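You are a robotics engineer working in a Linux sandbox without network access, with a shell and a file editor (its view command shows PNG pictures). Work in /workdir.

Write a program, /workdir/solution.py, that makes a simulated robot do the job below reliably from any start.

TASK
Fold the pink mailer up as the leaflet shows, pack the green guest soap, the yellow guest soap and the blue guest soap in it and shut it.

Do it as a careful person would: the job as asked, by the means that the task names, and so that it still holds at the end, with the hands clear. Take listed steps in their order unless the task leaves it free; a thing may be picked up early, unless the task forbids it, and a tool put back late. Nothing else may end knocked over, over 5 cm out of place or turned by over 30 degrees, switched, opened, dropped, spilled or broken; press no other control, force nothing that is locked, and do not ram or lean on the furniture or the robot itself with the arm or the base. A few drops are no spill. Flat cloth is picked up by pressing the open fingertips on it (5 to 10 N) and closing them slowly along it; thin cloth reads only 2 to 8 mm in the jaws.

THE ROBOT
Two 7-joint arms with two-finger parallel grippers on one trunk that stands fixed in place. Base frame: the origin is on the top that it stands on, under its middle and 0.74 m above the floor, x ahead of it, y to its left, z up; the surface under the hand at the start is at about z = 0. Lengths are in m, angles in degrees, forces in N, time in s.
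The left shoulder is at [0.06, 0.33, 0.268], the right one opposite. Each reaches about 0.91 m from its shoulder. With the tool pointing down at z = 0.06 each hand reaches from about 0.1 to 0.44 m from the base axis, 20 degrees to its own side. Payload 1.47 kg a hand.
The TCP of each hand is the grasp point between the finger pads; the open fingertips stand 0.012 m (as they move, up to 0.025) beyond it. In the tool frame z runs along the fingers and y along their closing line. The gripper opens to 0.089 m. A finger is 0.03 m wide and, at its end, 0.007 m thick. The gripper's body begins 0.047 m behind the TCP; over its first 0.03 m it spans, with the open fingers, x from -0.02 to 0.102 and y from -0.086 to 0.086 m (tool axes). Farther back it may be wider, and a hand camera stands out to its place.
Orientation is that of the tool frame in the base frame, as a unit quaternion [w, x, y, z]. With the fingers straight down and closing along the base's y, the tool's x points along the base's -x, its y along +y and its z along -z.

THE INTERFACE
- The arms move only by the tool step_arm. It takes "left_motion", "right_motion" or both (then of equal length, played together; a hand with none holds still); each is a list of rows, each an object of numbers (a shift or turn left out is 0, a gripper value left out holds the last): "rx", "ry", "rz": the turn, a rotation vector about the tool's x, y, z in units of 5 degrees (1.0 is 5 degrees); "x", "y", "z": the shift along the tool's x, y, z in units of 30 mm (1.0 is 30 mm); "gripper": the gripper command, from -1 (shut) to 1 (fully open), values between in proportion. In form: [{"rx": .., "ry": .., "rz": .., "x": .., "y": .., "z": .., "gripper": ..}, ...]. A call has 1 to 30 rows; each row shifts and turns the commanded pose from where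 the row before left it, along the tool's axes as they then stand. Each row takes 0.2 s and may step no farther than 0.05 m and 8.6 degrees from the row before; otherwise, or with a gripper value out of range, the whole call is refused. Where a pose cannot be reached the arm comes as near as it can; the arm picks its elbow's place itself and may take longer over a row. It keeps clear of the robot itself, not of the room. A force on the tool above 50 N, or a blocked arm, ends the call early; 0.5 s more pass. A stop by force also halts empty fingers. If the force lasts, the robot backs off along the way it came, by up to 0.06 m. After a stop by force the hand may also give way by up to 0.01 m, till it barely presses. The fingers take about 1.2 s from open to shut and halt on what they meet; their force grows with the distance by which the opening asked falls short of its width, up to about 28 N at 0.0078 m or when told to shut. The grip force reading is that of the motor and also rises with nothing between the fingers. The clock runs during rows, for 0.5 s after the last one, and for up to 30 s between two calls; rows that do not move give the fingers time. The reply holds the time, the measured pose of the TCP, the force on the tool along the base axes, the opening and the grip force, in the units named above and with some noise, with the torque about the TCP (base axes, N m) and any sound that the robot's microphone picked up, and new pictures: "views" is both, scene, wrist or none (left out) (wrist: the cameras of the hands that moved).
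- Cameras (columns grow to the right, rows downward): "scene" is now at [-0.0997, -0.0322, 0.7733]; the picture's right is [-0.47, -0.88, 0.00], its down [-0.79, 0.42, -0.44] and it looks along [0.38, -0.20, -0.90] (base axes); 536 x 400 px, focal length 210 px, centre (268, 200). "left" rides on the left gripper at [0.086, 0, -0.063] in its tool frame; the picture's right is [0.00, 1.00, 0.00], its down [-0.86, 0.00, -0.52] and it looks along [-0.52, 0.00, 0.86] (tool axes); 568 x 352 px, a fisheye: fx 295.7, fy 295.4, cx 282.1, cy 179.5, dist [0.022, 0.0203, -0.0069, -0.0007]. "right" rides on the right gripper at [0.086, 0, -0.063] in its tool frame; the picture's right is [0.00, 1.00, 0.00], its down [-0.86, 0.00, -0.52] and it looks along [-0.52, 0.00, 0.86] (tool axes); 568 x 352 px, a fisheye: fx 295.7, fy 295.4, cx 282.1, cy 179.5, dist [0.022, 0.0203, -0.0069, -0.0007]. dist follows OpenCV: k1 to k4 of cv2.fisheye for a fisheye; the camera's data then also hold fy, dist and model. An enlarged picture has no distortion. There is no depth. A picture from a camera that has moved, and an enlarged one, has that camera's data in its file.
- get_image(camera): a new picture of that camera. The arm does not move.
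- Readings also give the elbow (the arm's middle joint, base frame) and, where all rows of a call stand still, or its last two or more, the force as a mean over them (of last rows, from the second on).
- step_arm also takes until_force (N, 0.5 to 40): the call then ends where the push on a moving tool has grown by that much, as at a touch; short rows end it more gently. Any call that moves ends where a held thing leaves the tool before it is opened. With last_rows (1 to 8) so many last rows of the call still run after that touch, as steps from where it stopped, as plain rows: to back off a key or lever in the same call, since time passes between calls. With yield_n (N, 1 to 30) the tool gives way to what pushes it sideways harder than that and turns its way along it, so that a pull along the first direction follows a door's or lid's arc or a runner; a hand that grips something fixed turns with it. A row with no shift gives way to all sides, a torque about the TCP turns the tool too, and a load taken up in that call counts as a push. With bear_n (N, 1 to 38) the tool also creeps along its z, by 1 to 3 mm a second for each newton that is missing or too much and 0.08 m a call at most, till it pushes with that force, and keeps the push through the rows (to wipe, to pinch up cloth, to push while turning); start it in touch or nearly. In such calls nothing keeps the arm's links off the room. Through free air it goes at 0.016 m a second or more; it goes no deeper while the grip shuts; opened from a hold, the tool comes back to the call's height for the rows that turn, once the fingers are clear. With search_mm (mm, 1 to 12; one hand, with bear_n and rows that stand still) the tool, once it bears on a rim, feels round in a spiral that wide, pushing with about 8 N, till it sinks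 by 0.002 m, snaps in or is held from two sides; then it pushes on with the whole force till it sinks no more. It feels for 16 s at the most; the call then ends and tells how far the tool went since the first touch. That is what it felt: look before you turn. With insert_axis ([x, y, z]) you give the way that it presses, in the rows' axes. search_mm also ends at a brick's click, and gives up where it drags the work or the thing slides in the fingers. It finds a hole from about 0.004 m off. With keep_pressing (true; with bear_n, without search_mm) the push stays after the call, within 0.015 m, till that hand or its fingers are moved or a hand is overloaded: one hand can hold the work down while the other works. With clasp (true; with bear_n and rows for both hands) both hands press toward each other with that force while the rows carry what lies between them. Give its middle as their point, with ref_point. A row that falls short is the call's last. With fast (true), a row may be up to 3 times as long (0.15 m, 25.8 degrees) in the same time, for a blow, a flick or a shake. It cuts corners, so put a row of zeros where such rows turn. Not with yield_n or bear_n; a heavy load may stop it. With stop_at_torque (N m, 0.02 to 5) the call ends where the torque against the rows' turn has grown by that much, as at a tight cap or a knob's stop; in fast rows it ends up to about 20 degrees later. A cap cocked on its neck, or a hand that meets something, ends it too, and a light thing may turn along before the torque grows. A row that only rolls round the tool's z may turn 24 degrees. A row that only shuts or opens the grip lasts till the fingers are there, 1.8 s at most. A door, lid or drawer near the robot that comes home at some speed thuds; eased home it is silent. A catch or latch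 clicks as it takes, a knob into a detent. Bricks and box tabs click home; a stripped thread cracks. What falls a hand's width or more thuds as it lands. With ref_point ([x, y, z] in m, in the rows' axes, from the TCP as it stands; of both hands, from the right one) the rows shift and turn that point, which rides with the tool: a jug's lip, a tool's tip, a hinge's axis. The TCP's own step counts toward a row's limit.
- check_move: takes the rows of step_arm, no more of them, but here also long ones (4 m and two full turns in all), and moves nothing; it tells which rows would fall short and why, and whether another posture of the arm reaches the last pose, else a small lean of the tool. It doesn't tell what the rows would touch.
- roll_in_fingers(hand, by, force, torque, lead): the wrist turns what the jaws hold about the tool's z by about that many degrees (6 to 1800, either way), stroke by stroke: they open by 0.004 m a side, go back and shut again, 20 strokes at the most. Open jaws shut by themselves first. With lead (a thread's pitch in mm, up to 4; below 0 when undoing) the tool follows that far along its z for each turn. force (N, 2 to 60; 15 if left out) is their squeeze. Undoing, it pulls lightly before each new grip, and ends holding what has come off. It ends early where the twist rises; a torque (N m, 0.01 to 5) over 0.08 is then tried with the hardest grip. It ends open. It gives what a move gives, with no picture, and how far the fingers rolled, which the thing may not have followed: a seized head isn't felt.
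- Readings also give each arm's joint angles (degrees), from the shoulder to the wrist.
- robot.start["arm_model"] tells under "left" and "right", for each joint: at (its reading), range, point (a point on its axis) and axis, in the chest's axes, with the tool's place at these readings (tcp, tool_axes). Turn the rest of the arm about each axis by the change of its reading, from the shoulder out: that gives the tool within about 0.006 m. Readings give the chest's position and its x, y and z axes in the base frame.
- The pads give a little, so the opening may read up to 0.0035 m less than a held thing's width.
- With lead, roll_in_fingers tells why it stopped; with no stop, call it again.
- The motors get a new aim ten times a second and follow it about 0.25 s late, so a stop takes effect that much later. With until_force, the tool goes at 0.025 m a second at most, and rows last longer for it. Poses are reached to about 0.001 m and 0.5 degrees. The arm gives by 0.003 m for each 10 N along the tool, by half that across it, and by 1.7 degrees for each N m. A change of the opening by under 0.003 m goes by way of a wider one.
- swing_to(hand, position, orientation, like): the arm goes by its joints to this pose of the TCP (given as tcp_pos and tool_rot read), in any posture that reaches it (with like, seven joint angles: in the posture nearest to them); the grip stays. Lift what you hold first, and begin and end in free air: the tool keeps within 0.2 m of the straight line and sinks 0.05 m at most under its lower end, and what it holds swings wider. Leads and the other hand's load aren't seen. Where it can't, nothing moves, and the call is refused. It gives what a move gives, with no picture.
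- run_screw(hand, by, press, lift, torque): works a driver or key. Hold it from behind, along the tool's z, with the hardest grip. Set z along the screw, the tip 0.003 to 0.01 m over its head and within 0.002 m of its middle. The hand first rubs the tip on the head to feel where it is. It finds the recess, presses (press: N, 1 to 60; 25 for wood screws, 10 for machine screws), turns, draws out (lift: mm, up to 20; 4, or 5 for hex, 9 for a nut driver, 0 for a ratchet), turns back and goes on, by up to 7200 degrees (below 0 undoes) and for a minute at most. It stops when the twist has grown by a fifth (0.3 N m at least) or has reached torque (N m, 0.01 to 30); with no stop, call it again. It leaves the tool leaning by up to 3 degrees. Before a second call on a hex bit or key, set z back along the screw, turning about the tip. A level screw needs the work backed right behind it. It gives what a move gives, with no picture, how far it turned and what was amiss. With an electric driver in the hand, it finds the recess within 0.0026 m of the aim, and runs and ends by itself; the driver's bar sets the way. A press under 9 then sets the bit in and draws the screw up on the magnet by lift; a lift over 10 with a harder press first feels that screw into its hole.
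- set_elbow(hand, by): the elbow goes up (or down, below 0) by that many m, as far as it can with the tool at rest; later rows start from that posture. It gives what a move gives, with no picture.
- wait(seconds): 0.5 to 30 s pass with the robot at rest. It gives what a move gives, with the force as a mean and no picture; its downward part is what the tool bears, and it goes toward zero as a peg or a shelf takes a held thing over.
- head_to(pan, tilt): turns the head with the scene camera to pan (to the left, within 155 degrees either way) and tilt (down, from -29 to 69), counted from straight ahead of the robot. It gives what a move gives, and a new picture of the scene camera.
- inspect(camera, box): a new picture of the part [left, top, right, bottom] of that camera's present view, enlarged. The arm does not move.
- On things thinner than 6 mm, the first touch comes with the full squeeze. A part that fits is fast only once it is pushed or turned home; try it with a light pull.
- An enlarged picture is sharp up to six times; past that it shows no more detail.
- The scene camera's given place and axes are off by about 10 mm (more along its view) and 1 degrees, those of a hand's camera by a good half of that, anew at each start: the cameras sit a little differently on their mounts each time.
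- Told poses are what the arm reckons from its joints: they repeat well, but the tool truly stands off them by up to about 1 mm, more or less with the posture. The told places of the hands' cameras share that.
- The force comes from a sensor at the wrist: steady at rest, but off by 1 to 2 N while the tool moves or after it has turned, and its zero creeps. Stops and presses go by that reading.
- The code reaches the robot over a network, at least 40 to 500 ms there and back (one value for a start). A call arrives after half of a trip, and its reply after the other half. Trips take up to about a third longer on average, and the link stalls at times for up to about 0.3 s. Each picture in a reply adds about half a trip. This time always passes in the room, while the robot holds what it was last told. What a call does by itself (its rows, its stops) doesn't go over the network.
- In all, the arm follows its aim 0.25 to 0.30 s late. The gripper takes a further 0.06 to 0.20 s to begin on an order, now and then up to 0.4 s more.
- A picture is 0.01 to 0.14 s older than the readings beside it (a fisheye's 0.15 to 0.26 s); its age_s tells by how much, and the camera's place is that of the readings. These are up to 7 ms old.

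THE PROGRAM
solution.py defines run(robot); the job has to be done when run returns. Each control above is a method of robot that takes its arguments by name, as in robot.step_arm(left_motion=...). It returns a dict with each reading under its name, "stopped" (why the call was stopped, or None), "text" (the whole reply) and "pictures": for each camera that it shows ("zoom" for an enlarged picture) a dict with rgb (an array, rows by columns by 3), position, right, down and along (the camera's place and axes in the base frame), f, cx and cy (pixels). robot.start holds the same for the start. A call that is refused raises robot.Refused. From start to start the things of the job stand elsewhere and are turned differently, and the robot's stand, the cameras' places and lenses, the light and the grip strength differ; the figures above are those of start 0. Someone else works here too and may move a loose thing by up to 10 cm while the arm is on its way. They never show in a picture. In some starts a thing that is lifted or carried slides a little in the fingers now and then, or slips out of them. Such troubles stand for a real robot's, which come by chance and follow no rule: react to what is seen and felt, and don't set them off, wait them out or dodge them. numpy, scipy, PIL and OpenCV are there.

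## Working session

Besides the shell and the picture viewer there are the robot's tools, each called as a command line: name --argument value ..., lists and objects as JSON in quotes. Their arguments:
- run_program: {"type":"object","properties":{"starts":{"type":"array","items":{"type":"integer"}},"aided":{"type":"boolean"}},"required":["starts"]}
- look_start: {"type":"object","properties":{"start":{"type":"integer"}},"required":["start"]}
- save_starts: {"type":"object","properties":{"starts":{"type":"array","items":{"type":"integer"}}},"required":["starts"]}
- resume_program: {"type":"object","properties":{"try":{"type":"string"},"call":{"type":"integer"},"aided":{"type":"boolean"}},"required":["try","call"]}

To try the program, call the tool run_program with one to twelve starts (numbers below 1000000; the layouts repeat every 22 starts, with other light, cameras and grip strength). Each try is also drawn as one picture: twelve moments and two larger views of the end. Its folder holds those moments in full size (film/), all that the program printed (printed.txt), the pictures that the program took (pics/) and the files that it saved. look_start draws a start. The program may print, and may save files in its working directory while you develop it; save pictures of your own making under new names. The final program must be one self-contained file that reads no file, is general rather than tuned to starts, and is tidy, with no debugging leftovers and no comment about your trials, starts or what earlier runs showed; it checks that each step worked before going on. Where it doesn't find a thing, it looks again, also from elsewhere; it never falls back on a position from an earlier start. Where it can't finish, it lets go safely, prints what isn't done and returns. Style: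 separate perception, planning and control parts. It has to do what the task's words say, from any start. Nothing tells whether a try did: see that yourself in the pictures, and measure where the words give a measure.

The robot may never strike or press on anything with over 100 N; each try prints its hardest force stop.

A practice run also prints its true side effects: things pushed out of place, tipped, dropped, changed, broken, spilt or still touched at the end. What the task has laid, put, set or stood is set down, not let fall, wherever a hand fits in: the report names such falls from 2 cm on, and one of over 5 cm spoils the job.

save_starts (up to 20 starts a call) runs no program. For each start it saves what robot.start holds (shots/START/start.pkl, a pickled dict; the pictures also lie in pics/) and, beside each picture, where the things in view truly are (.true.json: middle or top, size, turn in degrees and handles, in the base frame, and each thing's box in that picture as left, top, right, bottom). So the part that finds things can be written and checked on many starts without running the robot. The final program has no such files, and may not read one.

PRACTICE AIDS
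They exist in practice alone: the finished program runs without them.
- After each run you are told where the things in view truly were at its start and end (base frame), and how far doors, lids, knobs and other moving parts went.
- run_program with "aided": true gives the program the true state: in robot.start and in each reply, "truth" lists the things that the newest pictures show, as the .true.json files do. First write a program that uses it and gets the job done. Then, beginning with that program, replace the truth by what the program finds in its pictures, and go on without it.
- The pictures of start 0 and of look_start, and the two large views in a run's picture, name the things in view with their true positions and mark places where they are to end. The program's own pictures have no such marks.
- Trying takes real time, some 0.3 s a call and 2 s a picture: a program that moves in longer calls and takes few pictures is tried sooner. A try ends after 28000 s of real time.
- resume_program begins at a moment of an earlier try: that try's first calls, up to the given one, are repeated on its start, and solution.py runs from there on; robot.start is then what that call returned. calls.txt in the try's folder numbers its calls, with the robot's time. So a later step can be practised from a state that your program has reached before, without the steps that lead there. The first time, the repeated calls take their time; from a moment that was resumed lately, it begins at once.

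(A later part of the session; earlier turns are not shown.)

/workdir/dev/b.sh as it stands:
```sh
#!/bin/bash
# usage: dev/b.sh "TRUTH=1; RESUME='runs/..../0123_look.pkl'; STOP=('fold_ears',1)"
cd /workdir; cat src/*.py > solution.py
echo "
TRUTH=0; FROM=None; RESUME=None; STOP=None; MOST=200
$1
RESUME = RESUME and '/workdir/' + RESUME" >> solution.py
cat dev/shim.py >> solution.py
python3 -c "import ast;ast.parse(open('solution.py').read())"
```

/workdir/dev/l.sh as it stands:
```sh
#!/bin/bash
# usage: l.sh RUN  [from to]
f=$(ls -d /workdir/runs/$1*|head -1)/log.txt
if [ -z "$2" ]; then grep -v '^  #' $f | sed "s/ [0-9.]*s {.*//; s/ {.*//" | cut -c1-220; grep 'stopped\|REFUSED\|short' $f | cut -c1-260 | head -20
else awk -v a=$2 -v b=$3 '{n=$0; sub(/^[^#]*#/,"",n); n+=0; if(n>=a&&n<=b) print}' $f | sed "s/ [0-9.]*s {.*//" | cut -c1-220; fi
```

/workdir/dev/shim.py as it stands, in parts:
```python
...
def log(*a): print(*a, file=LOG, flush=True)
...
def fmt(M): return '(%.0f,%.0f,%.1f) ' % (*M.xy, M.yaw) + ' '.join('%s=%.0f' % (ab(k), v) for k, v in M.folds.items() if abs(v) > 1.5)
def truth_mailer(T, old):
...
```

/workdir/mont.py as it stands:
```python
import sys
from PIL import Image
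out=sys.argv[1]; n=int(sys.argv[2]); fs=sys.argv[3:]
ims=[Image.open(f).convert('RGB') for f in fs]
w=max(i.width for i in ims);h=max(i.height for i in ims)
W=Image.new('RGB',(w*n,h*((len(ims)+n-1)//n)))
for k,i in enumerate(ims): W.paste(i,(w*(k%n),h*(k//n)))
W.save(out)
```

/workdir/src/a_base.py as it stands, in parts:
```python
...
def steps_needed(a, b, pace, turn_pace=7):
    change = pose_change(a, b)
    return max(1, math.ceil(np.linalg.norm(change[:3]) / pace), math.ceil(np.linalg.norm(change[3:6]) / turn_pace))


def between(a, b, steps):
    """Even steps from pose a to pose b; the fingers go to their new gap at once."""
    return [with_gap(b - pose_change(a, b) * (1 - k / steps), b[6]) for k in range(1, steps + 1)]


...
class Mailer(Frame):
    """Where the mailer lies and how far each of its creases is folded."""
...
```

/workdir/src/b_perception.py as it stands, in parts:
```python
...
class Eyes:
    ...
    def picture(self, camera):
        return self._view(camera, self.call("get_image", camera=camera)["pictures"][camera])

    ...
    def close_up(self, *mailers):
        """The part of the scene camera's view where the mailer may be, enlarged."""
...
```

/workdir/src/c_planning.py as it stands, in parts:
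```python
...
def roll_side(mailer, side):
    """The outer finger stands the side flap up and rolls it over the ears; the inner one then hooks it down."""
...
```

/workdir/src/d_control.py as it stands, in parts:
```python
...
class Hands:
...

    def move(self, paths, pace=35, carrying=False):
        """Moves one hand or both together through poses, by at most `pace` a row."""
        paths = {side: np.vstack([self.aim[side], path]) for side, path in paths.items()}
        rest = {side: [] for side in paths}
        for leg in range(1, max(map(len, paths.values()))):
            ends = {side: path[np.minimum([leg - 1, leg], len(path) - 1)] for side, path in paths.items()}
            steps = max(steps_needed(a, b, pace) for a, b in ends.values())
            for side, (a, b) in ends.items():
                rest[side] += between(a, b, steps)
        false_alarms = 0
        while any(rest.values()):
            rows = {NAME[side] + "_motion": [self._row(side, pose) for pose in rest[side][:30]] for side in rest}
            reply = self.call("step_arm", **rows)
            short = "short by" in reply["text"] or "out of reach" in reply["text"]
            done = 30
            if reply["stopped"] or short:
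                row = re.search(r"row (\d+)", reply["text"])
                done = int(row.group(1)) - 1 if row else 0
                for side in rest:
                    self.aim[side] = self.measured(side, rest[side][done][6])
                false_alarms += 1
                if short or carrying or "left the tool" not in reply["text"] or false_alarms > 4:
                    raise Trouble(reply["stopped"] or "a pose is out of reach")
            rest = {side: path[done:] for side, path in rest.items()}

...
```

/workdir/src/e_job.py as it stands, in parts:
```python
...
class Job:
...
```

resume_program --try "071_start16" --call 475 --aided true

```text
start 16: the program ran to its end; ended at 1319 s after 100 calls; force stops 0; side effects: none; picture: runs/072_start16/film.png
truly, at the start (base frame, m): pink mailer middle [0.143, -0.045, 0.002], turned -88.0 degrees; green guest soap middle [0.342, 0.171, 0.01], turned -135.0 degrees; pink mailer inside top [0.147, -0.045, 0.003], turned -88.0 degrees; yellow guest soap middle [0.182, 0.256, 0.01], turned 6.0 degrees; blue guest soap middle [0.217, -0.326, 0.01], turned 120.0 degrees; mailer leaflet middle [0.503, -0.093, 0.133], turned -92.0 degrees; coffee soap bar middle [0.378, 0.33, 0.029], turned -92.0 degrees; pink mailer right lid wing middle [0.303, -0.15, 0.002], turned to 0.0 degrees (shut 90.0, open 0.0); pink mailer left lid wing middle [0.294, 0.072, 0.002], turned to 0.0 degrees (shut 90.0, open 0.0); pink mailer right back ear middle [0.225, -0.164, 0.002], turned to 0.0 degrees (shut 90.0, open 0.0); pink mailer tuck flap middle [0.371, -0.036, 0.002], turned to -0.0 degrees (shut 90.0, open 0.0); pink mailer lid middle [0.298, -0.039, 0.002], turned to -0.0 degrees (shut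 90.0, open 0.0); pink mailer back wall middle [0.222, -0.042, 0.002], turned to -0.0 degrees (shut 90.0, open 0.0); pink mailer left back ear middle [0.215, 0.08, 0.002], turned to 0.0 degrees (shut 90.0, open 0.0); pink mailer right outer wall middle [0.149, -0.175, 0.002], turned to -0.0 degrees (shut 90.0, open 0.0); pink mailer right wall top middle [0.15, -0.205, 0.002], turned to 0.0 degrees (shut 90.0, open 0.0)
truly, at the end (base frame, m): pink mailer middle [0.257, 0.051, 0.002], turned -90.0 degrees; green guest soap middle [0.272, 0.356, 0.01], turned 13.0 degrees; pink mailer inside top [0.261, 0.051, 0.003], turned -90.0 degrees; yellow guest soap middle [0.277, 0.455, 0.01], turned -162.0 degrees; blue guest soap middle [0.229, -0.391, 0.01], turned 160.0 degrees; pink mailer left lid wing middle [0.302, 0.162, 0.105], turned to 0.0 degrees (shut 90.0, open 0.0); pink mailer tuck flap middle [0.294, 0.051, 0.176], turned to 1.4 degrees (shut 90.0, open 0.0); pink mailer right lid wing middle [0.304, -0.06, 0.105], turned to -0.0 degrees (shut 90.0, open 0.0); pink mailer lid middle [0.303, 0.051, 0.104], turned to 7.4 degrees (shut 90.0, open 0.0); pink mailer left wall top middle [0.257, 0.151, 0.055], turned to 86.1 degrees (shut 90.0, open 0.0); pink mailer left outer wall middle [0.257, 0.154, 0.028], turned to 89.5 degrees (shut 90.0, open 0.0); pink mailer left inner wall middle [0.257, 0.147, 0.029], turned to 93.1 degrees (shut 90.0, open 0.0); coffee soap bar middle [0.378, 0.33, 0.029], turned -92.0 degrees; pink mailer right inner wall middle [0.259, -0.133, 0.029], turned to 0.7 degrees (shut 90.0, open 0.0); pink mailer right wall top middle [0.259, -0.106, 0.019], turned to 0.6 degrees (shut 90.0, open 0.0); mailer leaflet middle [0.503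, -0.093, 0.133], turned -92.0 degrees
truly, parts that move: pink mailer right lid wing turns from 90 (shut) to 0 (open) degrees: 0 at the start, -0.1 to 0 on the way, -0 at the end; pink mailer left lid wing turns from 90 (shut) to 0 (open) degrees: 0 at the start, 0 to 0 on the way, 0 at the end; pink mailer right back ear turns from 90 (shut) to 0 (open) degrees: 0 at the start, -9.9 to 170.1 on the way, 100 at the end; pink mailer tuck flap turns from 90 (shut) to 0 (open) degrees: -0 at the start, -0 to 1.5 on the way, 1.4 at the end; pink mailer lid turns from 90 (shut) to 0 (open) degrees: -0 at the start, -0 to 7.6 on the way, 7.4 at the end; pink mailer back wall turns from 90 (shut) to 0 (open) degrees: -0 at the start, -0 to 89.6 on the way, 89.6 at the end; pink mailer left back ear turns from 90 (shut) to 0 (open) degrees: 0 at the start, 0 to 97.1 on the way, 89.4 at the end; pink mailer right outer wall turns from 90 (shut) to 0 (open) degrees: -0 at the start, -0 to 44 on the way, 18.3 at the end
Not done, nor anything after it: locking the right side.
```

```bash
cd /workdir && dev/l.sh 072 | grep -v TRUE
```

```text
LOOK #478 (255,53,-90.0) F=89 B=86 L=10 lFE=90 lBE=90 lO=89 lT=88 lI=90 rFE=96 rBE=96
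ACT #478 lift_side [1]
LOOK #499 (256,52,-89.7) F=89 B=86 L=10 lFE=90 lBE=90 lO=89 lT=88 lI=90 rFE=96 rBE=96 rO=27
ACT #499 lock_side [1]
LOOK #524 (257,52,-89.5) F=89 B=88 L=10 lFE=90 lBE=90 lO=89 lT=87 lI=90 rFE=90 rBE=97 rO=17 rT=-6 rI=12
ACT #524 lock_side [1]
LOOK #549 (257,51,-89.4) F=90 B=88 L=10 lFE=90 lBE=90 lO=89 lT=87 lI=90 rFE=90 rBE=94 rO=18 rT=-10 rI=16
ACT #549 lock_side [1]
LOOK #574 (258,50,-89.4) F=90 B=88 L=10 lFE=90 lBE=90 lO=89 lT=87 lI=90 rFE=90 rBE=94 rO=18 rT=-14 rI=20
```

```bash
cd /workdir && dev/l.sh 072 500 520; sed -n '78,92p' dev/p3.py | cut -c1-250; python3 - <<'EOF'
exec(open('dev/pv.py').read())
M=Mailer(0,0,0,{('outer',1):27})
print(np.array([p[[0,2,6]] for p in roll_side(M,1)]).round(1).tolist())
EOF
```

```text
  #500 step_ t1112 l[-187.2,49.6,329.6] F[-2,0,1] g30.0 r[292.1,47.5,328.9] F[0,1,1] g0.0 
  #501 swing t1115 l[-99.4,-24.2,249.6] F[1,0,0] g30.0 r[292.1,47.5,328.9] F[0,2,1] g0.0 
  #502 swing t1120 l[-99.3,-24.0,249.8] F[0,0,0] g30.0 r[40.3,105.7,250.2] F[0,1,0] g0.0 
  #503 step_ t1122 l[-99.5,-24.4,63.0] F[1,0,0] g30.0 r[40.2,105.7,250.2] F[1,1,0] g0.0 
  #505 step_ t1124 l[-99.8,-24.3,17.7] F[1,1,-1] g30.0 r[40.3,105.7,250.2] F[1,1,0] g0.0 
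  #506 step_ t1125 l[-99.8,-24.4,17.8] F[1,0,0] g9.6 r[40.2,105.7,250.2] F[0,1,0] g0.0 
  #507 step_ t1126 l[-99.8,-24.4,17.8] F[0,0,0] g9.6 r[40.5,104.9,185.8] F[1,1,0] g0.0 
  #508 step_ t1133 l[-99.9,-23.9,17.8] F[0,0,-1] g9.6 r[70.5,-80.3,40.1] F[1,2,0] g0.0 
  #509 step_ t1141 l[-99.9,-23.8,17.8] F[1,0,-1] g9.6 r[125.0,-24.7,99.4] F[1,2,0] g53.7 
  #510 step_ t1144 l[-99.9,-23.8,17.8] F[1,0,-1] g9.6 r[83.4,-24.5,42.0] F[1,1,0] g53.7 
  #511 step_ t1152 l[-99.6,-23.8,17.8] F[1,0,0] g9.6 r[100.6,-23.7,7.1] F[-1,1,0] g2.7 
  #512 wait t1154 l[-99.6,-23.9,17.8] F[2,0,0] g9.6 r[100.7,-23.6,7.1] F[-1,2,0] g2.7 
  #513 step_ t1156 l[-99.8,-23.9,17.8] F[1,0,-1] g9.6 r[100.5,-23.5,6.9] F[0,2,1] g24.9 
  #514 step_ t1157 l[-99.9,-23.9,17.7] F[0,0,-1] g9.6 r[100.0,-24.7,69.4] F[1,2,0] g24.9 
  #515 step_ t1158 l[-99.9,-23.9,17.7] F[0,0,-1] g9.6 r[99.9,-24.7,69.9] F[0,1,0] g0.0 
  #516 step_ t1163 l[-99.9,-23.9,17.7] F[1,0,0] g9.6 r[98.9,-24.3,61.8] F[0,2,0] g0.0 
  #517 step_ t1164 l[-99.9,-23.9,17.8] F[1,0,0] g30.3 r[99.0,-24.4,61.6] F[1,2,0] g0.0 
  #518 step_ t1167 l[-99.9,-24.2,249.1] F[1,0,-1] g30.3 r[98.7,-24.7,249.7] F[0,2,0] g0.0 
  #519 swing t1171 l[-100.0,-23.9,249.4] F[1,0,0] g30.3 r[292.6,47.3,329.4] F[0,1,1] g0.0 
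  #520 step_ t1172 l[-100.0,-24.0,249.7] F[1,0,0] g0.0 r[292.5,47.5,329.4] F[0,1,0] g0.0 
def side_roll(H,B,s,hold,Y=-10):
    G=54
    c=lambda X,z,g=G:B.pose(s,X,Y,z,O2,gap=g)
    far=lambda X,z:c(X+G/2+PAD,z)
    flap=lambda a,off=0:far(103.2+111*cos(a)+1.5+off,111*sin(a)-7)
    H.move({s:[up(flap(42,12),30)]}); grip(H,{s:G}); H.move({s:flap(42,12)})
    def st(tag): show(H,B,tag); tr(H,cams=('scene',NAME[s]))
    H.move({s:[flap(a) for a in range(42,92,6)]+[far(*roll_point(b,np.interp(b,[100,180],[38,48]))) for b in range(100,181,8)]}); st('180')
    H.move({s:[c(82,z) for z in (54,48,42)]}); st('205'); release(H,-s,hold,20)
    for g,z in ((40,38),(28,33),(18,25),(13,13)):
        H.move({s:[c(105.5-g/2,H.aim[s][2]-1,H.aim[s][6]),c(105.5-g/2,H.aim[s][2]-2,g),c(105.5-g/2,z,g)]},pace=1.5); st('g%d'%g)
    H.move({s:c(99.7,12,12)}); grip(H,{s:0}); st('shut')
    H.move({s:c(99.7,5,0)},pace=2); st('down')
    grip(H,{s:25}); st('open')
def side_roll(H,B,s,Y=-24):
[[248.2, 42.6, 54.0], [233.2, 42.6, 54.0], [228.7, 50.8, 54.0], [223.5, 58.6, 54.0], [217.7, 66.0, 54.0], [211.3, 72.8, 54.0], [204.3, 79.1, 54.0], [196.8, 84.8, 54.0], [188.9, 89.8, 54.0], [181.1, 94.1, 54.0], [172.9, 97.7, 54.0], [164.5, 100.6, 54.0], [155.8, 102.7, 54.0], [147.0, 104.0, 54.0], [138.1, 104.5, 54.0], [130.9, 99.2, 54.0], [124.9, 99.0, 54.0], [118.8, 98.0, 54.0], [112.8, 96.1, 54.0], [107.1, 93.3, 54.0], [101.6, 89.7, 54.0], [96.6, 85.2, 54.0], [92.2, 80.1, 54.0], [88.5, 74.2, 54.0], [85.6, 67.8, 54.0], [83.6, 60.9, 54.0], [82.0, 54.0, 54.0], [82.0, 48.0, 54.0], [82.0, 42.0, 54.0]]
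```

```bash
cd /workdir && python3 - <<'EOF'
p='src/d_control.py'; s=open(p).read()
a=s.index("    def move("); b=s.index("        false_alarms = 0")
s=s[:a]+'''    def _timed(self, paths, pace):
        """The poses row by row. The arms lag and would cut a sharp corner, so they rest there."""
        paths = {side: np.vstack([self.aim[side], path]) for side, path in paths.items()}
        rows, speed = {side: [] for side in paths}, None
        for leg in range(1, max(map(len, paths.values()))):
            ends = {side: path[np.minimum([leg - 1, leg], len(path) - 1)] for side, path in paths.items()}
            steps = max(steps_needed(a, b, pace) for a, b in ends.values())
            before, speed = speed, np.array([b[:3] - a[:3] for a, b in ends.values()]) / steps
            corner = leg > 1 and np.linalg.norm(speed - before) > 12
            for side, (a, b) in ends.items():
                rows[side] += [a] * (2 if corner else 0) + between(a, b, steps)
        return rows

    def move(self, paths, pace=35, carrying=False):
        """Moves one hand or both together through poses, by at most `pace` a row."""
        rest = self._timed(paths, pace)
'''+s[b:]
open(p,'w').write(s)
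EOF
dev/b.sh "RESUME='runs/072_start16/0499_look.pkl'; MOST=40"
```

```text
(no output)
```

resume_program --try "072_start16" --call 499 --aided true

```text
start 16: the program ran to its end; ended at 1342 s after 84 calls; force stops 0; side effects: none; picture: runs/073_start16/film.png
truly, at the start (base frame, m): pink mailer middle [0.143, -0.045, 0.002], turned -88.0 degrees; green guest soap middle [0.342, 0.171, 0.01], turned -135.0 degrees; pink mailer inside top [0.147, -0.045, 0.003], turned -88.0 degrees; yellow guest soap middle [0.182, 0.256, 0.01], turned 6.0 degrees; blue guest soap middle [0.217, -0.326, 0.01], turned 120.0 degrees; mailer leaflet middle [0.503, -0.093, 0.133], turned -92.0 degrees; coffee soap bar middle [0.378, 0.33, 0.029], turned -92.0 degrees; pink mailer right lid wing middle [0.303, -0.15, 0.002], turned to 0.0 degrees (shut 90.0, open 0.0); pink mailer left lid wing middle [0.294, 0.072, 0.002], turned to 0.0 degrees (shut 90.0, open 0.0); pink mailer right back ear middle [0.225, -0.164, 0.002], turned to 0.0 degrees (shut 90.0, open 0.0); pink mailer tuck flap middle [0.371, -0.036, 0.002], turned to -0.0 degrees (shut 90.0, open 0.0); pink mailer lid middle [0.298, -0.039, 0.002], turned to -0.0 degrees (shut 90.0, open 0.0); pink mailer back wall middle [0.222, -0.042, 0.002], turned to -0.0 degrees (shut 90.0, open 0.0); pink mailer left back ear middle [0.215, 0.08, 0.002], turned to 0.0 degrees (shut 90.0, open 0.0); pink mailer right outer wall middle [0.149, -0.175, 0.002], turned to -0.0 degrees (shut 90.0, open 0.0); pink mailer right wall top middle [0.15, -0.205, 0.002], turned to 0.0 degrees (shut 90.0, open 0.0)
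truly, at the end (base frame, m): pink mailer middle [0.257, 0.051, 0.002], turned -90.0 degrees; green guest soap middle [0.272, 0.356, 0.01], turned 13.0 degrees; pink mailer inside top [0.261, 0.051, 0.003], turned -90.0 degrees; yellow guest soap middle [0.277, 0.455, 0.01], turned -162.0 degrees; blue guest soap middle [0.229, -0.391, 0.01], turned 160.0 degrees; pink mailer left lid wing middle [0.302, 0.162, 0.105], turned to 0.0 degrees (shut 90.0, open 0.0); pink mailer tuck flap middle [0.294, 0.051, 0.176], turned to 1.4 degrees (shut 90.0, open 0.0); pink mailer right lid wing middle [0.304, -0.06, 0.105], turned to -0.0 degrees (shut 90.0, open 0.0); pink mailer lid middle [0.303, 0.051, 0.104], turned to 7.4 degrees (shut 90.0, open 0.0); pink mailer left wall top middle [0.256, 0.151, 0.055], turned to 85.7 degrees (shut 90.0, open 0.0); pink mailer left outer wall middle [0.256, 0.154, 0.028], turned to 89.5 degrees (shut 90.0, open 0.0); pink mailer left inner wall middle [0.256, 0.147, 0.029], turned to 93.5 degrees (shut 90.0, open 0.0); coffee soap bar middle [0.378, 0.33, 0.029], turned -92.0 degrees; pink mailer right inner wall middle [0.258, -0.134, 0.028], turned to -0.6 degrees (shut 90.0, open 0.0); pink mailer right wall top middle [0.258, -0.106, 0.02], turned to -0.8 degrees (shut 90.0, open 0.0); mailer leaflet middle [0.503, -0.093, 0.133], turned -92.0 degrees
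truly, parts that move: pink mailer right lid wing turns from 90 (shut) to 0 (open) degrees: 0 at the start, -0.1 to 0 on the way, -0 at the end; pink mailer left lid wing turns from 90 (shut) to 0 (open) degrees: 0 at the start, 0 to 0 on the way, 0 at the end; pink mailer right back ear turns from 90 (shut) to 0 (open) degrees: 0 at the start, 0 to 100.1 on the way, 99.9 at the end; pink mailer tuck flap turns from 90 (shut) to 0 (open) degrees: -0 at the start, -0 to 1.5 on the way, 1.4 at the end; pink mailer lid turns from 90 (shut) to 0 (open) degrees: -0 at the start, -0 to 7.5 on the way, 7.4 at the end; pink mailer back wall turns from 90 (shut) to 0 (open) degrees: -0 at the start, -0 to 89.5 on the way, 89.5 at the end; pink mailer left back ear turns from 90 (shut) to 0 (open) degrees: 0 at the start, 0 to 0 on the way, 0 at the end; pink mailer right outer wall turns from 90 (shut) to 0 (open) degrees: -0 at the start, -0 to 44 on the way, 18.7 at the end
Not done, nor anything after it: locking the right side.
```

```bash
cd /workdir && dev/l.sh 073 | grep -v TRUE | sed 's/[lr][FB]E=9[0-9] //g'
```

```text
LOOK #502 (256,52,-89.7) F=89 B=86 L=10 lO=89 lT=88 lI=90 rO=27
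ACT #502 lock_side [1]
LOOK #530 (257,51,-89.6) F=90 B=88 L=10 lO=89 lT=87 lI=90 rO=17 rT=-5 rI=13
ACT #530 lock_side [1]
LOOK #556 (258,51,-89.5) F=91 B=88 L=11 lO=89 lT=87 lI=90 rO=17 rT=-8 rI=15
ACT #556 lock_side [1]
LOOK #582 (258,50,-89.4) F=92 B=88 L=11 lO=89 lT=87 lI=90 rO=18 rT=-12 rI=17
```

```bash
cd /workdir && dev/l.sh 073 | grep TRUE | head -1; cat >> dev/shim.py <<'EOF'
if 'main' in globals(): Job.run = main
def snap(job, cams=('scene',)):
    for c in cams:
        if c == 'scene': job.eyes.close_up(job.mailer)
        else: job.eyes.picture(c)
    if job.hands.robot.T: log('TRUE     ', fmt(truth_mailer(job.hands.robot.T, job.mailer)))
EOF
dev/b.sh "RESUME='runs/072_start16/0499_look.pkl'; MOST=40
def main(J):
    side=1; H=J.hands; roll=roll_side(J.mailer,side)
    J.hold_for_side(side,roll)
    for a,b in ((0,1),(1,2),(2,4),(4,7),(7,11),(11,15)):
        H.move({side:roll[a:b]}); snap(J,('right',))
"
```

```text
TRUE      (256,52,-89.4) F=89 B=86 L=7 lFE=90 lBE=90 lO=89 lT=87 lI=92 rFE=96 rBE=96 rO=27
```

resume_program --try "072_start16" --call 499 --aided true

```text
start 16: the program ran to its end; ended at 1146 s after 27 calls; force stops 0; side effects: mailer left side is still touched; mailer left inner is still touched; picture: runs/074_start16/film.png
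truly, at the start (base frame, m): pink mailer middle [0.143, -0.045, 0.002], turned -88.0 degrees; green guest soap middle [0.342, 0.171, 0.01], turned -135.0 degrees; pink mailer inside top [0.147, -0.045, 0.003], turned -88.0 degrees; yellow guest soap middle [0.182, 0.256, 0.01], turned 6.0 degrees; blue guest soap middle [0.217, -0.326, 0.01], turned 120.0 degrees; mailer leaflet middle [0.503, -0.093, 0.133], turned -92.0 degrees; coffee soap bar middle [0.378, 0.33, 0.029], turned -92.0 degrees; pink mailer right lid wing middle [0.303, -0.15, 0.002], turned to 0.0 degrees (shut 90.0, open 0.0); pink mailer left lid wing middle [0.294, 0.072, 0.002], turned to 0.0 degrees (shut 90.0, open 0.0); pink mailer right back ear middle [0.225, -0.164, 0.002], turned to 0.0 degrees (shut 90.0, open 0.0); pink mailer tuck flap middle [0.371, -0.036, 0.002], turned to -0.0 degrees (shut 90.0, open 0.0); pink mailer lid middle [0.298, -0.039, 0.002], turned to -0.0 degrees (shut 90.0, open 0.0); pink mailer back wall middle [0.222, -0.042, 0.002], turned to -0.0 degrees (shut 90.0, open 0.0); pink mailer left back ear middle [0.215, 0.08, 0.002], turned to 0.0 degrees (shut 90.0, open 0.0); pink mailer right outer wall middle [0.149, -0.175, 0.002], turned to -0.0 degrees (shut 90.0, open 0.0); pink mailer right wall top middle [0.15, -0.205, 0.002], turned to 0.0 degrees (shut 90.0, open 0.0)
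truly, at the end (base frame, m): pink mailer middle [0.256, 0.052, 0.002], turned -90.0 degrees; green guest soap middle [0.272, 0.356, 0.01], turned 13.0 degrees; pink mailer inside top [0.26, 0.052, 0.003], turned -90.0 degrees; yellow guest soap middle [0.277, 0.455, 0.01], turned -162.0 degrees; blue guest soap middle [0.229, -0.391, 0.01], turned 160.0 degrees; pink mailer left front ear middle [0.224, 0.151, 0.028], turned to 89.5 degrees (shut 90.0, open 0.0); pink mailer left wall top middle [0.255, 0.151, 0.055], turned to 86.6 degrees (shut 90.0, open 0.0); pink mailer left inner wall middle [0.255, 0.148, 0.03], turned to 93.9 degrees (shut 90.0, open 0.0); pink mailer left outer wall middle [0.255, 0.155, 0.029], turned to 89.9 degrees (shut 90.0, open 0.0); pink mailer left back ear middle [0.285, 0.152, 0.028], turned to 89.5 degrees (shut 90.0, open 0.0); pink mailer right lid wing middle [0.307, -0.059, 0.105], turned to -0.1 degrees (shut 90.0, open 0.0); pink mailer left lid wing middle [0.305, 0.163, 0.106], turned to 0.0 degrees (shut 90.0, open 0.0); pink mailer right inner wall middle [0.257, -0.129, 0.038], turned to 1.1 degrees (shut 90.0, open 0.0); pink mailer front wall middle [0.203, 0.051, 0.028], turned to 86.9 degrees (shut 90.0, open 0.0); pink mailer right wall top middle [0.257, -0.103, 0.025], turned to 1.0 degrees (shut 90.0, open 0.0); pink mailer right front ear middle [0.225, -0.045, 0.028], turned to 100.5 degrees (shut 90.0, open 0.0)
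truly, parts that move: pink mailer right lid wing turns from 90 (shut) to 0 (open) degrees: 0 at the start, -0.1 to 0 on the way, -0.1 at the end; pink mailer left lid wing turns from 90 (shut) to 0 (open) degrees: 0 at the start, 0 to 0 on the way, 0 at the end; pink mailer right back ear turns from 90 (shut) to 0 (open) degrees: 0 at the start, 0 to 100.1 on the way, 100.1 at the end; pink mailer tuck flap turns from 90 (shut) to 0 (open) degrees: -0 at the start, -0 to 1.4 on the way, 1.4 at the end; pink mailer lid turns from 90 (shut) to 0 (open) degrees: -0 at the start, -0 to 7.2 on the way, 7.2 at the end; pink mailer back wall turns from 90 (shut) to 0 (open) degrees: -0 at the start, -0 to 87.2 on the way, 87.1 at the end; pink mailer left back ear turns from 90 (shut) to 0 (open) degrees: 0 at the start, 0 to 89.8 on the way, 89.5 at the end; pink mailer right outer wall turns from 90 (shut) to 0 (open) degrees: -0 at the start, -0 to 34.1 on the way, 24.5 at the end
The mailer is folded, packed and shut.
```

```bash
cd /workdir && tail -12 runs/074*/log.txt | cut -c1-170; python3 mont.py /tmp/m.png 3 $(ls runs/074*/pics/*right.png | tail -6)
```

```text
  #514 step_ t1133 l[-99.7,-24.4,18.0] F[1,0,-1] g9.6 r[248.0,-23.9,43.4] F[1,1,0] g53.7 
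TRUE      (256,52,-89.7) F=87 B=87 L=7 lFE=90 lBE=90 lO=90 lT=87 lI=94 rFE=100 rBE=100 rO=25
  #516 step_ t1135 l[-101.2,-24.8,17.2] F[-2,0,0] g9.6 r[234.1,-23.8,43.6] F[3,2,1] g54.0 
TRUE      (255,53,-89.5) F=87 B=87 L=7 lFE=90 lBE=90 lO=90 lT=87 lI=94 rFE=100 rBE=100 rO=25
  #518 step_ t1136 l[-100.7,-24.5,17.5] F[-2,0,0] g9.6 r[223.6,-23.7,59.7] F[3,1,1] g54.0 
TRUE      (255,53,-89.7) F=87 B=87 L=7 lFE=90 lBE=90 lO=90 lT=87 lI=94 rFE=100 rBE=100 rO=34 rT=3 rI=2
  #520 step_ t1138 l[-99.3,-24.1,18.0] F[1,0,0] g9.6 r[203.5,-24.0,79.0] F[1,2,0] g53.7 
TRUE      (256,52,-89.5) F=87 B=87 L=7 lFE=90 lBE=90 lO=90 lT=87 lI=94 rFE=100 rBE=100 rO=24
  #522 step_ t1140 l[-99.7,-24.2,17.9] F[1,0,0] g9.6 r[172.4,-24.1,98.0] F[1,2,0] g53.7 
TRUE      (256,52,-89.7) F=87 B=87 L=7 lFE=90 lBE=90 lO=90 lT=87 lI=94 rFE=100 rBE=100 rO=24
  #524 step_ t1143 l[-99.7,-24.2,17.9] F[1,0,0] g9.6 r[138.3,-24.4,104.3] F[1,2,0] g53.7 
TRUE      (256,52,-89.7) F=87 B=87 L=7 lFE=90 lBE=90 lO=90 lT=87 lI=94 rFE=100 rBE=100 rO=24
```

```bash
cd /workdir && ls && wc -l src/*.py && cat src/a_base.py
```

```text
__pycache__
dev
mont.py
pics
runs
shots
solution.py
src
start0
  295 src/a_base.py
  387 src/b_perception.py
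  506 src/c_planning.py
  169 src/d_control.py
  425 src/e_job.py
 1782 total
"""Fold the pink mailer as its leaflet shows, pack the three guest soaps in it and shut it.

Lengths are in mm, angles in degrees and forces in N. The file has five parts: models, perception,
planning, control and the job itself.

A hand's pose is an array of seven numbers: the point between its fingertips (x, y, z), the bearing of its
camera, the lean of its wrist toward x and toward y, and the gap between its fingers.
"""
import heapq
import itertools
import math
import re

import cv2
import numpy as np
from scipy import ndimage
from scipy.spatial.transform import Rotation

# ======================================================================================================
# Models: geometry, the robot and the things
# ======================================================================================================

LEFT, RIGHT = -1, 1
NAME = {LEFT: "left", RIGHT: "right"}
WIDE = 88.8                                 # gap of the open fingers
PAD = 6.4                                   # thickness of a fingertip
BLADE = 15.0                                # half the width of a fingertip
TO_END, TO_MIDDLE, TO_FRONT = 0, 180, 270   # which way a hand's camera points over the mailer
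POSTS = np.array([(0, 0), (60, 330), (60, -330)])   # the mast and the bases of the arms
SOAPS, SOAP_SIZE = ("green", "yellow", "blue"), np.array([70.0, 45.0, 20.0])


class Trouble(Exception):
    """A move did not go as planned."""


def sin(angle):
    return math.sin(math.radians(angle))


def cos(angle):
    return math.cos(math.radians(angle))


def wrap(angle):
    return (angle + 180) % 360 - 180


def bearing(vector):
    return math.degrees(math.atan2(vector[1], vector[0]))


def spin(angle):
    return np.array([[cos(angle), -sin(angle)], [sin(angle), cos(angle)]])


def turn(rotation_vector):
    return Rotation.from_rotvec(np.radians(rotation_vector)).as_matrix()


def shifted(pose, xy=(0, 0), z=0):
    return pose + np.array([xy[0], xy[1], z, 0, 0, 0, 0])


def at_height(pose, z):
    return shifted(pose, z=z - pose[2])


def with_gap(pose, gap):
    return np.append(pose[:6], gap)


def finger_reach(gap):
    """How far the fingertips stand beyond the TCP."""
    return float(np.interp(gap, [0, 20, 40, 60, 75, WIDE], [24.5, 25.3, 24.3, 21.2, 17.4, 12.3]))


def tool_axes(pose):
    c, s = cos(pose[3]), sin(pose[3])
    return turn([-pose[5], pose[4], 0]) @ np.array([[c, s, 0], [s, -c, 0], [0, 0, -1]])


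def tcp_of(pose):
    axes = tool_axes(pose)
    return pose[:3] - axes[:, 2] * finger_reach(pose[6]), axes


def pose_change(a, b):
    change = b - a
    change[3] = wrap(change[3])
    return change


def steps_needed(a, b, pace, turn_pace=7):
    change = pose_change(a, b)
    return max(1, math.ceil(np.linalg.norm(change[:3]) / pace), math.ceil(np.linalg.norm(change[3:6]) / turn_pace))


def between(a, b, steps):
    """Even steps from pose a to pose b; the fingers go to their new gap at once."""
    return [with_gap(b - pose_change(a, b) * (1 - k / steps), b[6]) for k in range(1, steps + 1)]


def sampled(path, pace, turn_pace):
    legs = [between(a, b, steps_needed(a, b, pace, turn_pace)) for a, b in zip(path, path[1:])]
    return sum(legs, [path[0]])


def block_points(*limits):
    """A grid of points through a block, given the low and high end along each axis."""
    lines = [np.linspace(low, high, 2 + int((high - low) / 22)) for low, high in limits]
    return np.stack(np.meshgrid(*lines), -1).reshape(-1, len(limits))


HAND_SHAPES = {}


def hand_points(pose):
    """Points that fill the hand: fingers, knuckles, body, plug and camera."""
    gap = round(pose[6])
    if gap not in HAND_SHAPES:
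        half, body = gap / 2, 47.5 + finger_reach(gap)
        points = np.vstack([
            block_points((-BLADE, BLADE), (half, half + PAD), (0, 41)),
            block_points((-8, 8), (half + PAD, half + 13.4), (10, 41)),
            block_points((-14, 14), (half, half + 26), (50, 60)),
            block_points((-7, 7), (40, 50 + 0.39 * gap), (58 + 0.15 * gap, 72 + 0.15 * gap)),
            block_points((-23, 23), (0, 48), (body, body + 30)),
            block_points((-30, 30), (0, 46), (body + 30, body + 75)),
            block_points((-32, 32), (0, 32), (body + 75, body + 220)),
            block_points((-53, -30), (0, 13), (body + 29, body + 75)),
            block_points((30, 80), (0, 10), (body + 45, body + 70)),
            block_points((72, 103), (0, 12), (body + 13, body + 50))])
        HAND_SHAPES[gap] = np.vstack([points * [1, 1, -1], points * [1, -1, -1]])
    return pose[:3] + HAND_SHAPES[gap] @ tool_axes(pose).T


class Frame:
    """A place and a turn on the table."""

    def __init__(self, x, y, yaw):
        self.xy, self.yaw = np.array([x, y], float), float(yaw)

    def way(self, X, Y):
        return spin(self.yaw) @ [X, Y]

    def point(self, X, Y, z=0):
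        return np.append(self.xy + self.way(X, Y), z)

    def placed(self, points):
        return np.concatenate([points[..., :2] @ spin(self.yaw).T + self.xy, points[..., 2:]], -1)

    def local(self, points):
        return np.concatenate([(points[..., :2] - self.xy) @ spin(self.yaw), points[..., 2:]], -1)

    def toward(self, other, part):
        return Frame(*(self.xy + (other.xy - self.xy) * part), self.yaw + wrap(other.yaw - self.yaw) * part)

    def off(self, other, radius=150):
        """How far a point at that radius may lie from where the other frame would put it."""
        return np.linalg.norm(self.xy - other.xy) + radius * abs(math.radians(wrap(self.yaw - other.yaw)))

    def pose(self, side, X, Y, z, camera, out=0, back=0, gap=0, at=(0, 0, 0)):
        """A pose as for the right hand, mirrored for the left one; `at` is the point of the fingers that is meant."""
        pose = np.array([*self.point(side * X, Y, z), self.yaw + 90 + side * (camera - 90),
                         *self.way(side * out, back), gap])
        if any(at):
            pose[:3] -= tool_axes(pose) @ [at[0], side * at[1], at[2]]
        return pose


def mailer_panels():
    """The flat blank: each panel's parent, a point of its crease, the way to its free edge, and its outline.

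    X runs along the box toward the right arm, and Y from the middle of the bottom toward the lid.
    """
    def across(half):
        return half + [(-x, y) for x, y in half[::-1]]

    def along(half):
        return half + [(x, -y) for x, y in half[::-1]]

    panels = {
        "bottom": (None, (0, 0), (0, 1), across([(103.2, -51.5), (103.2, 51.5)])),
        "front": ("bottom", (0, -51.5), (0, -1),
                  across([(100, -51.5), (100, -104.5), (11, -104.5), (8, -97), (3, -94)])),
        "back": ("bottom", (0, 51.5), (0, 1), across([(100, 51.5), (100, 104.5)])),
        "lid": ("back", (0, 104.5), (0, 1), across([(92, 104.5), (92, 204.3)])),
        "tuck": ("lid", (0, 204.3), (0, 1), across([(87.5, 204.3), (86.7, 232), (84.5, 240), (78.5, 247), (69, 250)])),
    }
    ear = [(100, 54.7), (143.5, 54.7), (147, 58), (147, 87.8), (123, 100.7), (100, 102.7)]
    wing = [(92, 107), (103, 110), (114, 118), (126, 131), (135.7, 148), (135.7, 182), (92, 197)]
    for side in NAME:
        for name, parent, outline in (
                ("front ear", "front", [(x, -y) for x, y in ear]),
                ("back ear", "back", ear),
                ("wing", "lid", wing),
                ("outer", "bottom", along([(103.2, 53), (156.2, 53)])),
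                ("top", ("outer", side), along([(156.2, 48.7), (163.2, 48.5)])),
                ("inner", ("top", side), along([(163.2, 48.5), (214.2, 47), (214.2, 10), (217, 8.5)]))):
            panels[name, side] = (parent, (side * outline[0][0], 0), (side, 0), [(side * x, y) for x, y in outline])
    return {name: (parent, crease, out, np.array(outline, float))
            for name, (parent, crease, out, outline) in panels.items()}


PANELS = mailer_panels()
HALF_CARD = 1.5


def outline_distance(points, outline):
    """How far flat points lie outside an outline; below zero inside it."""
    sides = np.roll(outline, -1, 0) - outline
    to = points[:, None, :2] - outline
    along = np.clip((to * sides).sum(2) / (sides * sides).sum(1), 0, 1)
    distance = np.linalg.norm(to - along[..., None] * sides, axis=2).min(1)
    cross = sides[:, 0] * to[..., 1] - sides[:, 1] * to[..., 0]
    crossings = ((to[..., 1] < 0) != (to[..., 1] < sides[:, 1])) & (cross * sides[:, 1] > 0)
    return np.where(crossings.sum(1) % 2, -distance, distance)


class Mailer(Frame):
    """Where the mailer lies and how far each of its creases is folded."""

    def __init__(self, x, y, yaw, folds=()):
        super().__init__(x, y, yaw)
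        self.folds = {**dict.fromkeys(PANELS, 0.0), **dict(folds)}

    def panel_frames(self):
        """For each panel, the turn and shift that take a point (X, Y, 0) of the flat blank to the base frame."""
        frames = {None: (turn([0, 0, self.yaw]), self.point(0, 0, HALF_CARD))}
        folds = turn([np.array([out[1], -out[0], 0]) * self.folds[name] for name, (_, _, out, _) in PANELS.items()])
        for fold, (name, (parent, crease, _, _)) in zip(folds, PANELS.items()):
            axes, origin = frames[parent]
            crease = np.append(crease, 0)
            frames[name] = axes @ fold, origin + axes @ (crease - fold @ crease)
        del frames[None]
        return frames

    def distance(self, points):
        """How near the points come to the card."""
        gaps = []
        for name, (axes, origin) in self.panel_frames().items():
            flat = (points - origin) @ axes
            beside = np.maximum(outline_distance(flat, PANELS[name][3]), 0)
            gaps.append(np.hypot(beside, np.maximum(abs(flat[:, 2]) - HALF_CARD, 0)))
        return np.min(gaps, 0)


def soap_distance(soap, points):
    beyond = abs(soap.local(points) - [0, 0, SOAP_SIZE[2] / 2]) - SOAP_SIZE / 2
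    return np.linalg.norm(np.maximum(beyond, 0), axis=-1)


class Arm:
    """The kinematics of one arm."""

    def __init__(self, model, chest):
        self.at, self.limits = np.array(model["at"]), np.array(model["range"])
        self.points = (np.array(model["point"]) + chest) * 1000
        self.axes = np.array(model["axis"]) / np.linalg.norm(model["axis"], axis=1)[:, None]
        self.tcp = (np.array(model["tcp"]) + chest) * 1000
        self.tool = np.array(model["tool_axes"]).T
        self.base = self.points[0, :2]

    def forward(self, joints):
        """The TCP, the tool's axes, and a point and the direction of each joint's axis."""
        axes, origin, points, directions = np.eye(3), np.zeros(3), [], []
        for point, axis, step in zip(self.points, self.axes, turn(self.axes * (joints - self.at)[:, None])):
            points.append(axes @ point + origin)
            directions.append(axes @ axis)
            origin, axes = origin + axes @ (point - step @ point), axes @ step
        return axes @ self.tcp + origin, axes @ self.tool, np.array(points), np.array(directions)

    def follow(self, joints, pose, swivel=None):
        """The joint angles that reach a pose with the least motion, or None; `swivel` is a wish for the third."""
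        goal, axes = tcp_of(pose)
        for _ in range(40):
            tcp, tool, points, directions = self.forward(joints)
            miss = np.append((goal - tcp) / 300, Rotation.from_matrix(axes @ tool.T).as_rotvec())
            jacobian = np.vstack([np.cross(directions, tcp - points).T / 300, directions.T])
            inverse = jacobian.T @ np.linalg.inv(jacobian @ jacobian.T + 1e-4 * np.eye(6))
            step = np.degrees(inverse @ miss)
            if swivel is not None:
                step += (np.eye(7) - inverse @ jacobian)[2] * (swivel - joints[2])
            size = np.abs(step).max()
            joints = joints + step * 15 / max(size, 15)
            if size < 1:
                return joints
        return None

    def posture(self, pose, swivel):
        sense, heading = self.axes[0, 2], bearing(pose[:2] + 4 * pose[4:6] - self.base)
        guess = np.array([sense * heading, -25, 0, 145, 0, 50, sense * wrap(heading - pose[3])])
        joints = self.follow(guess, pose, swivel)
        return None if joints is None else np.append(joints[:6], wrap(joints[6]))
```

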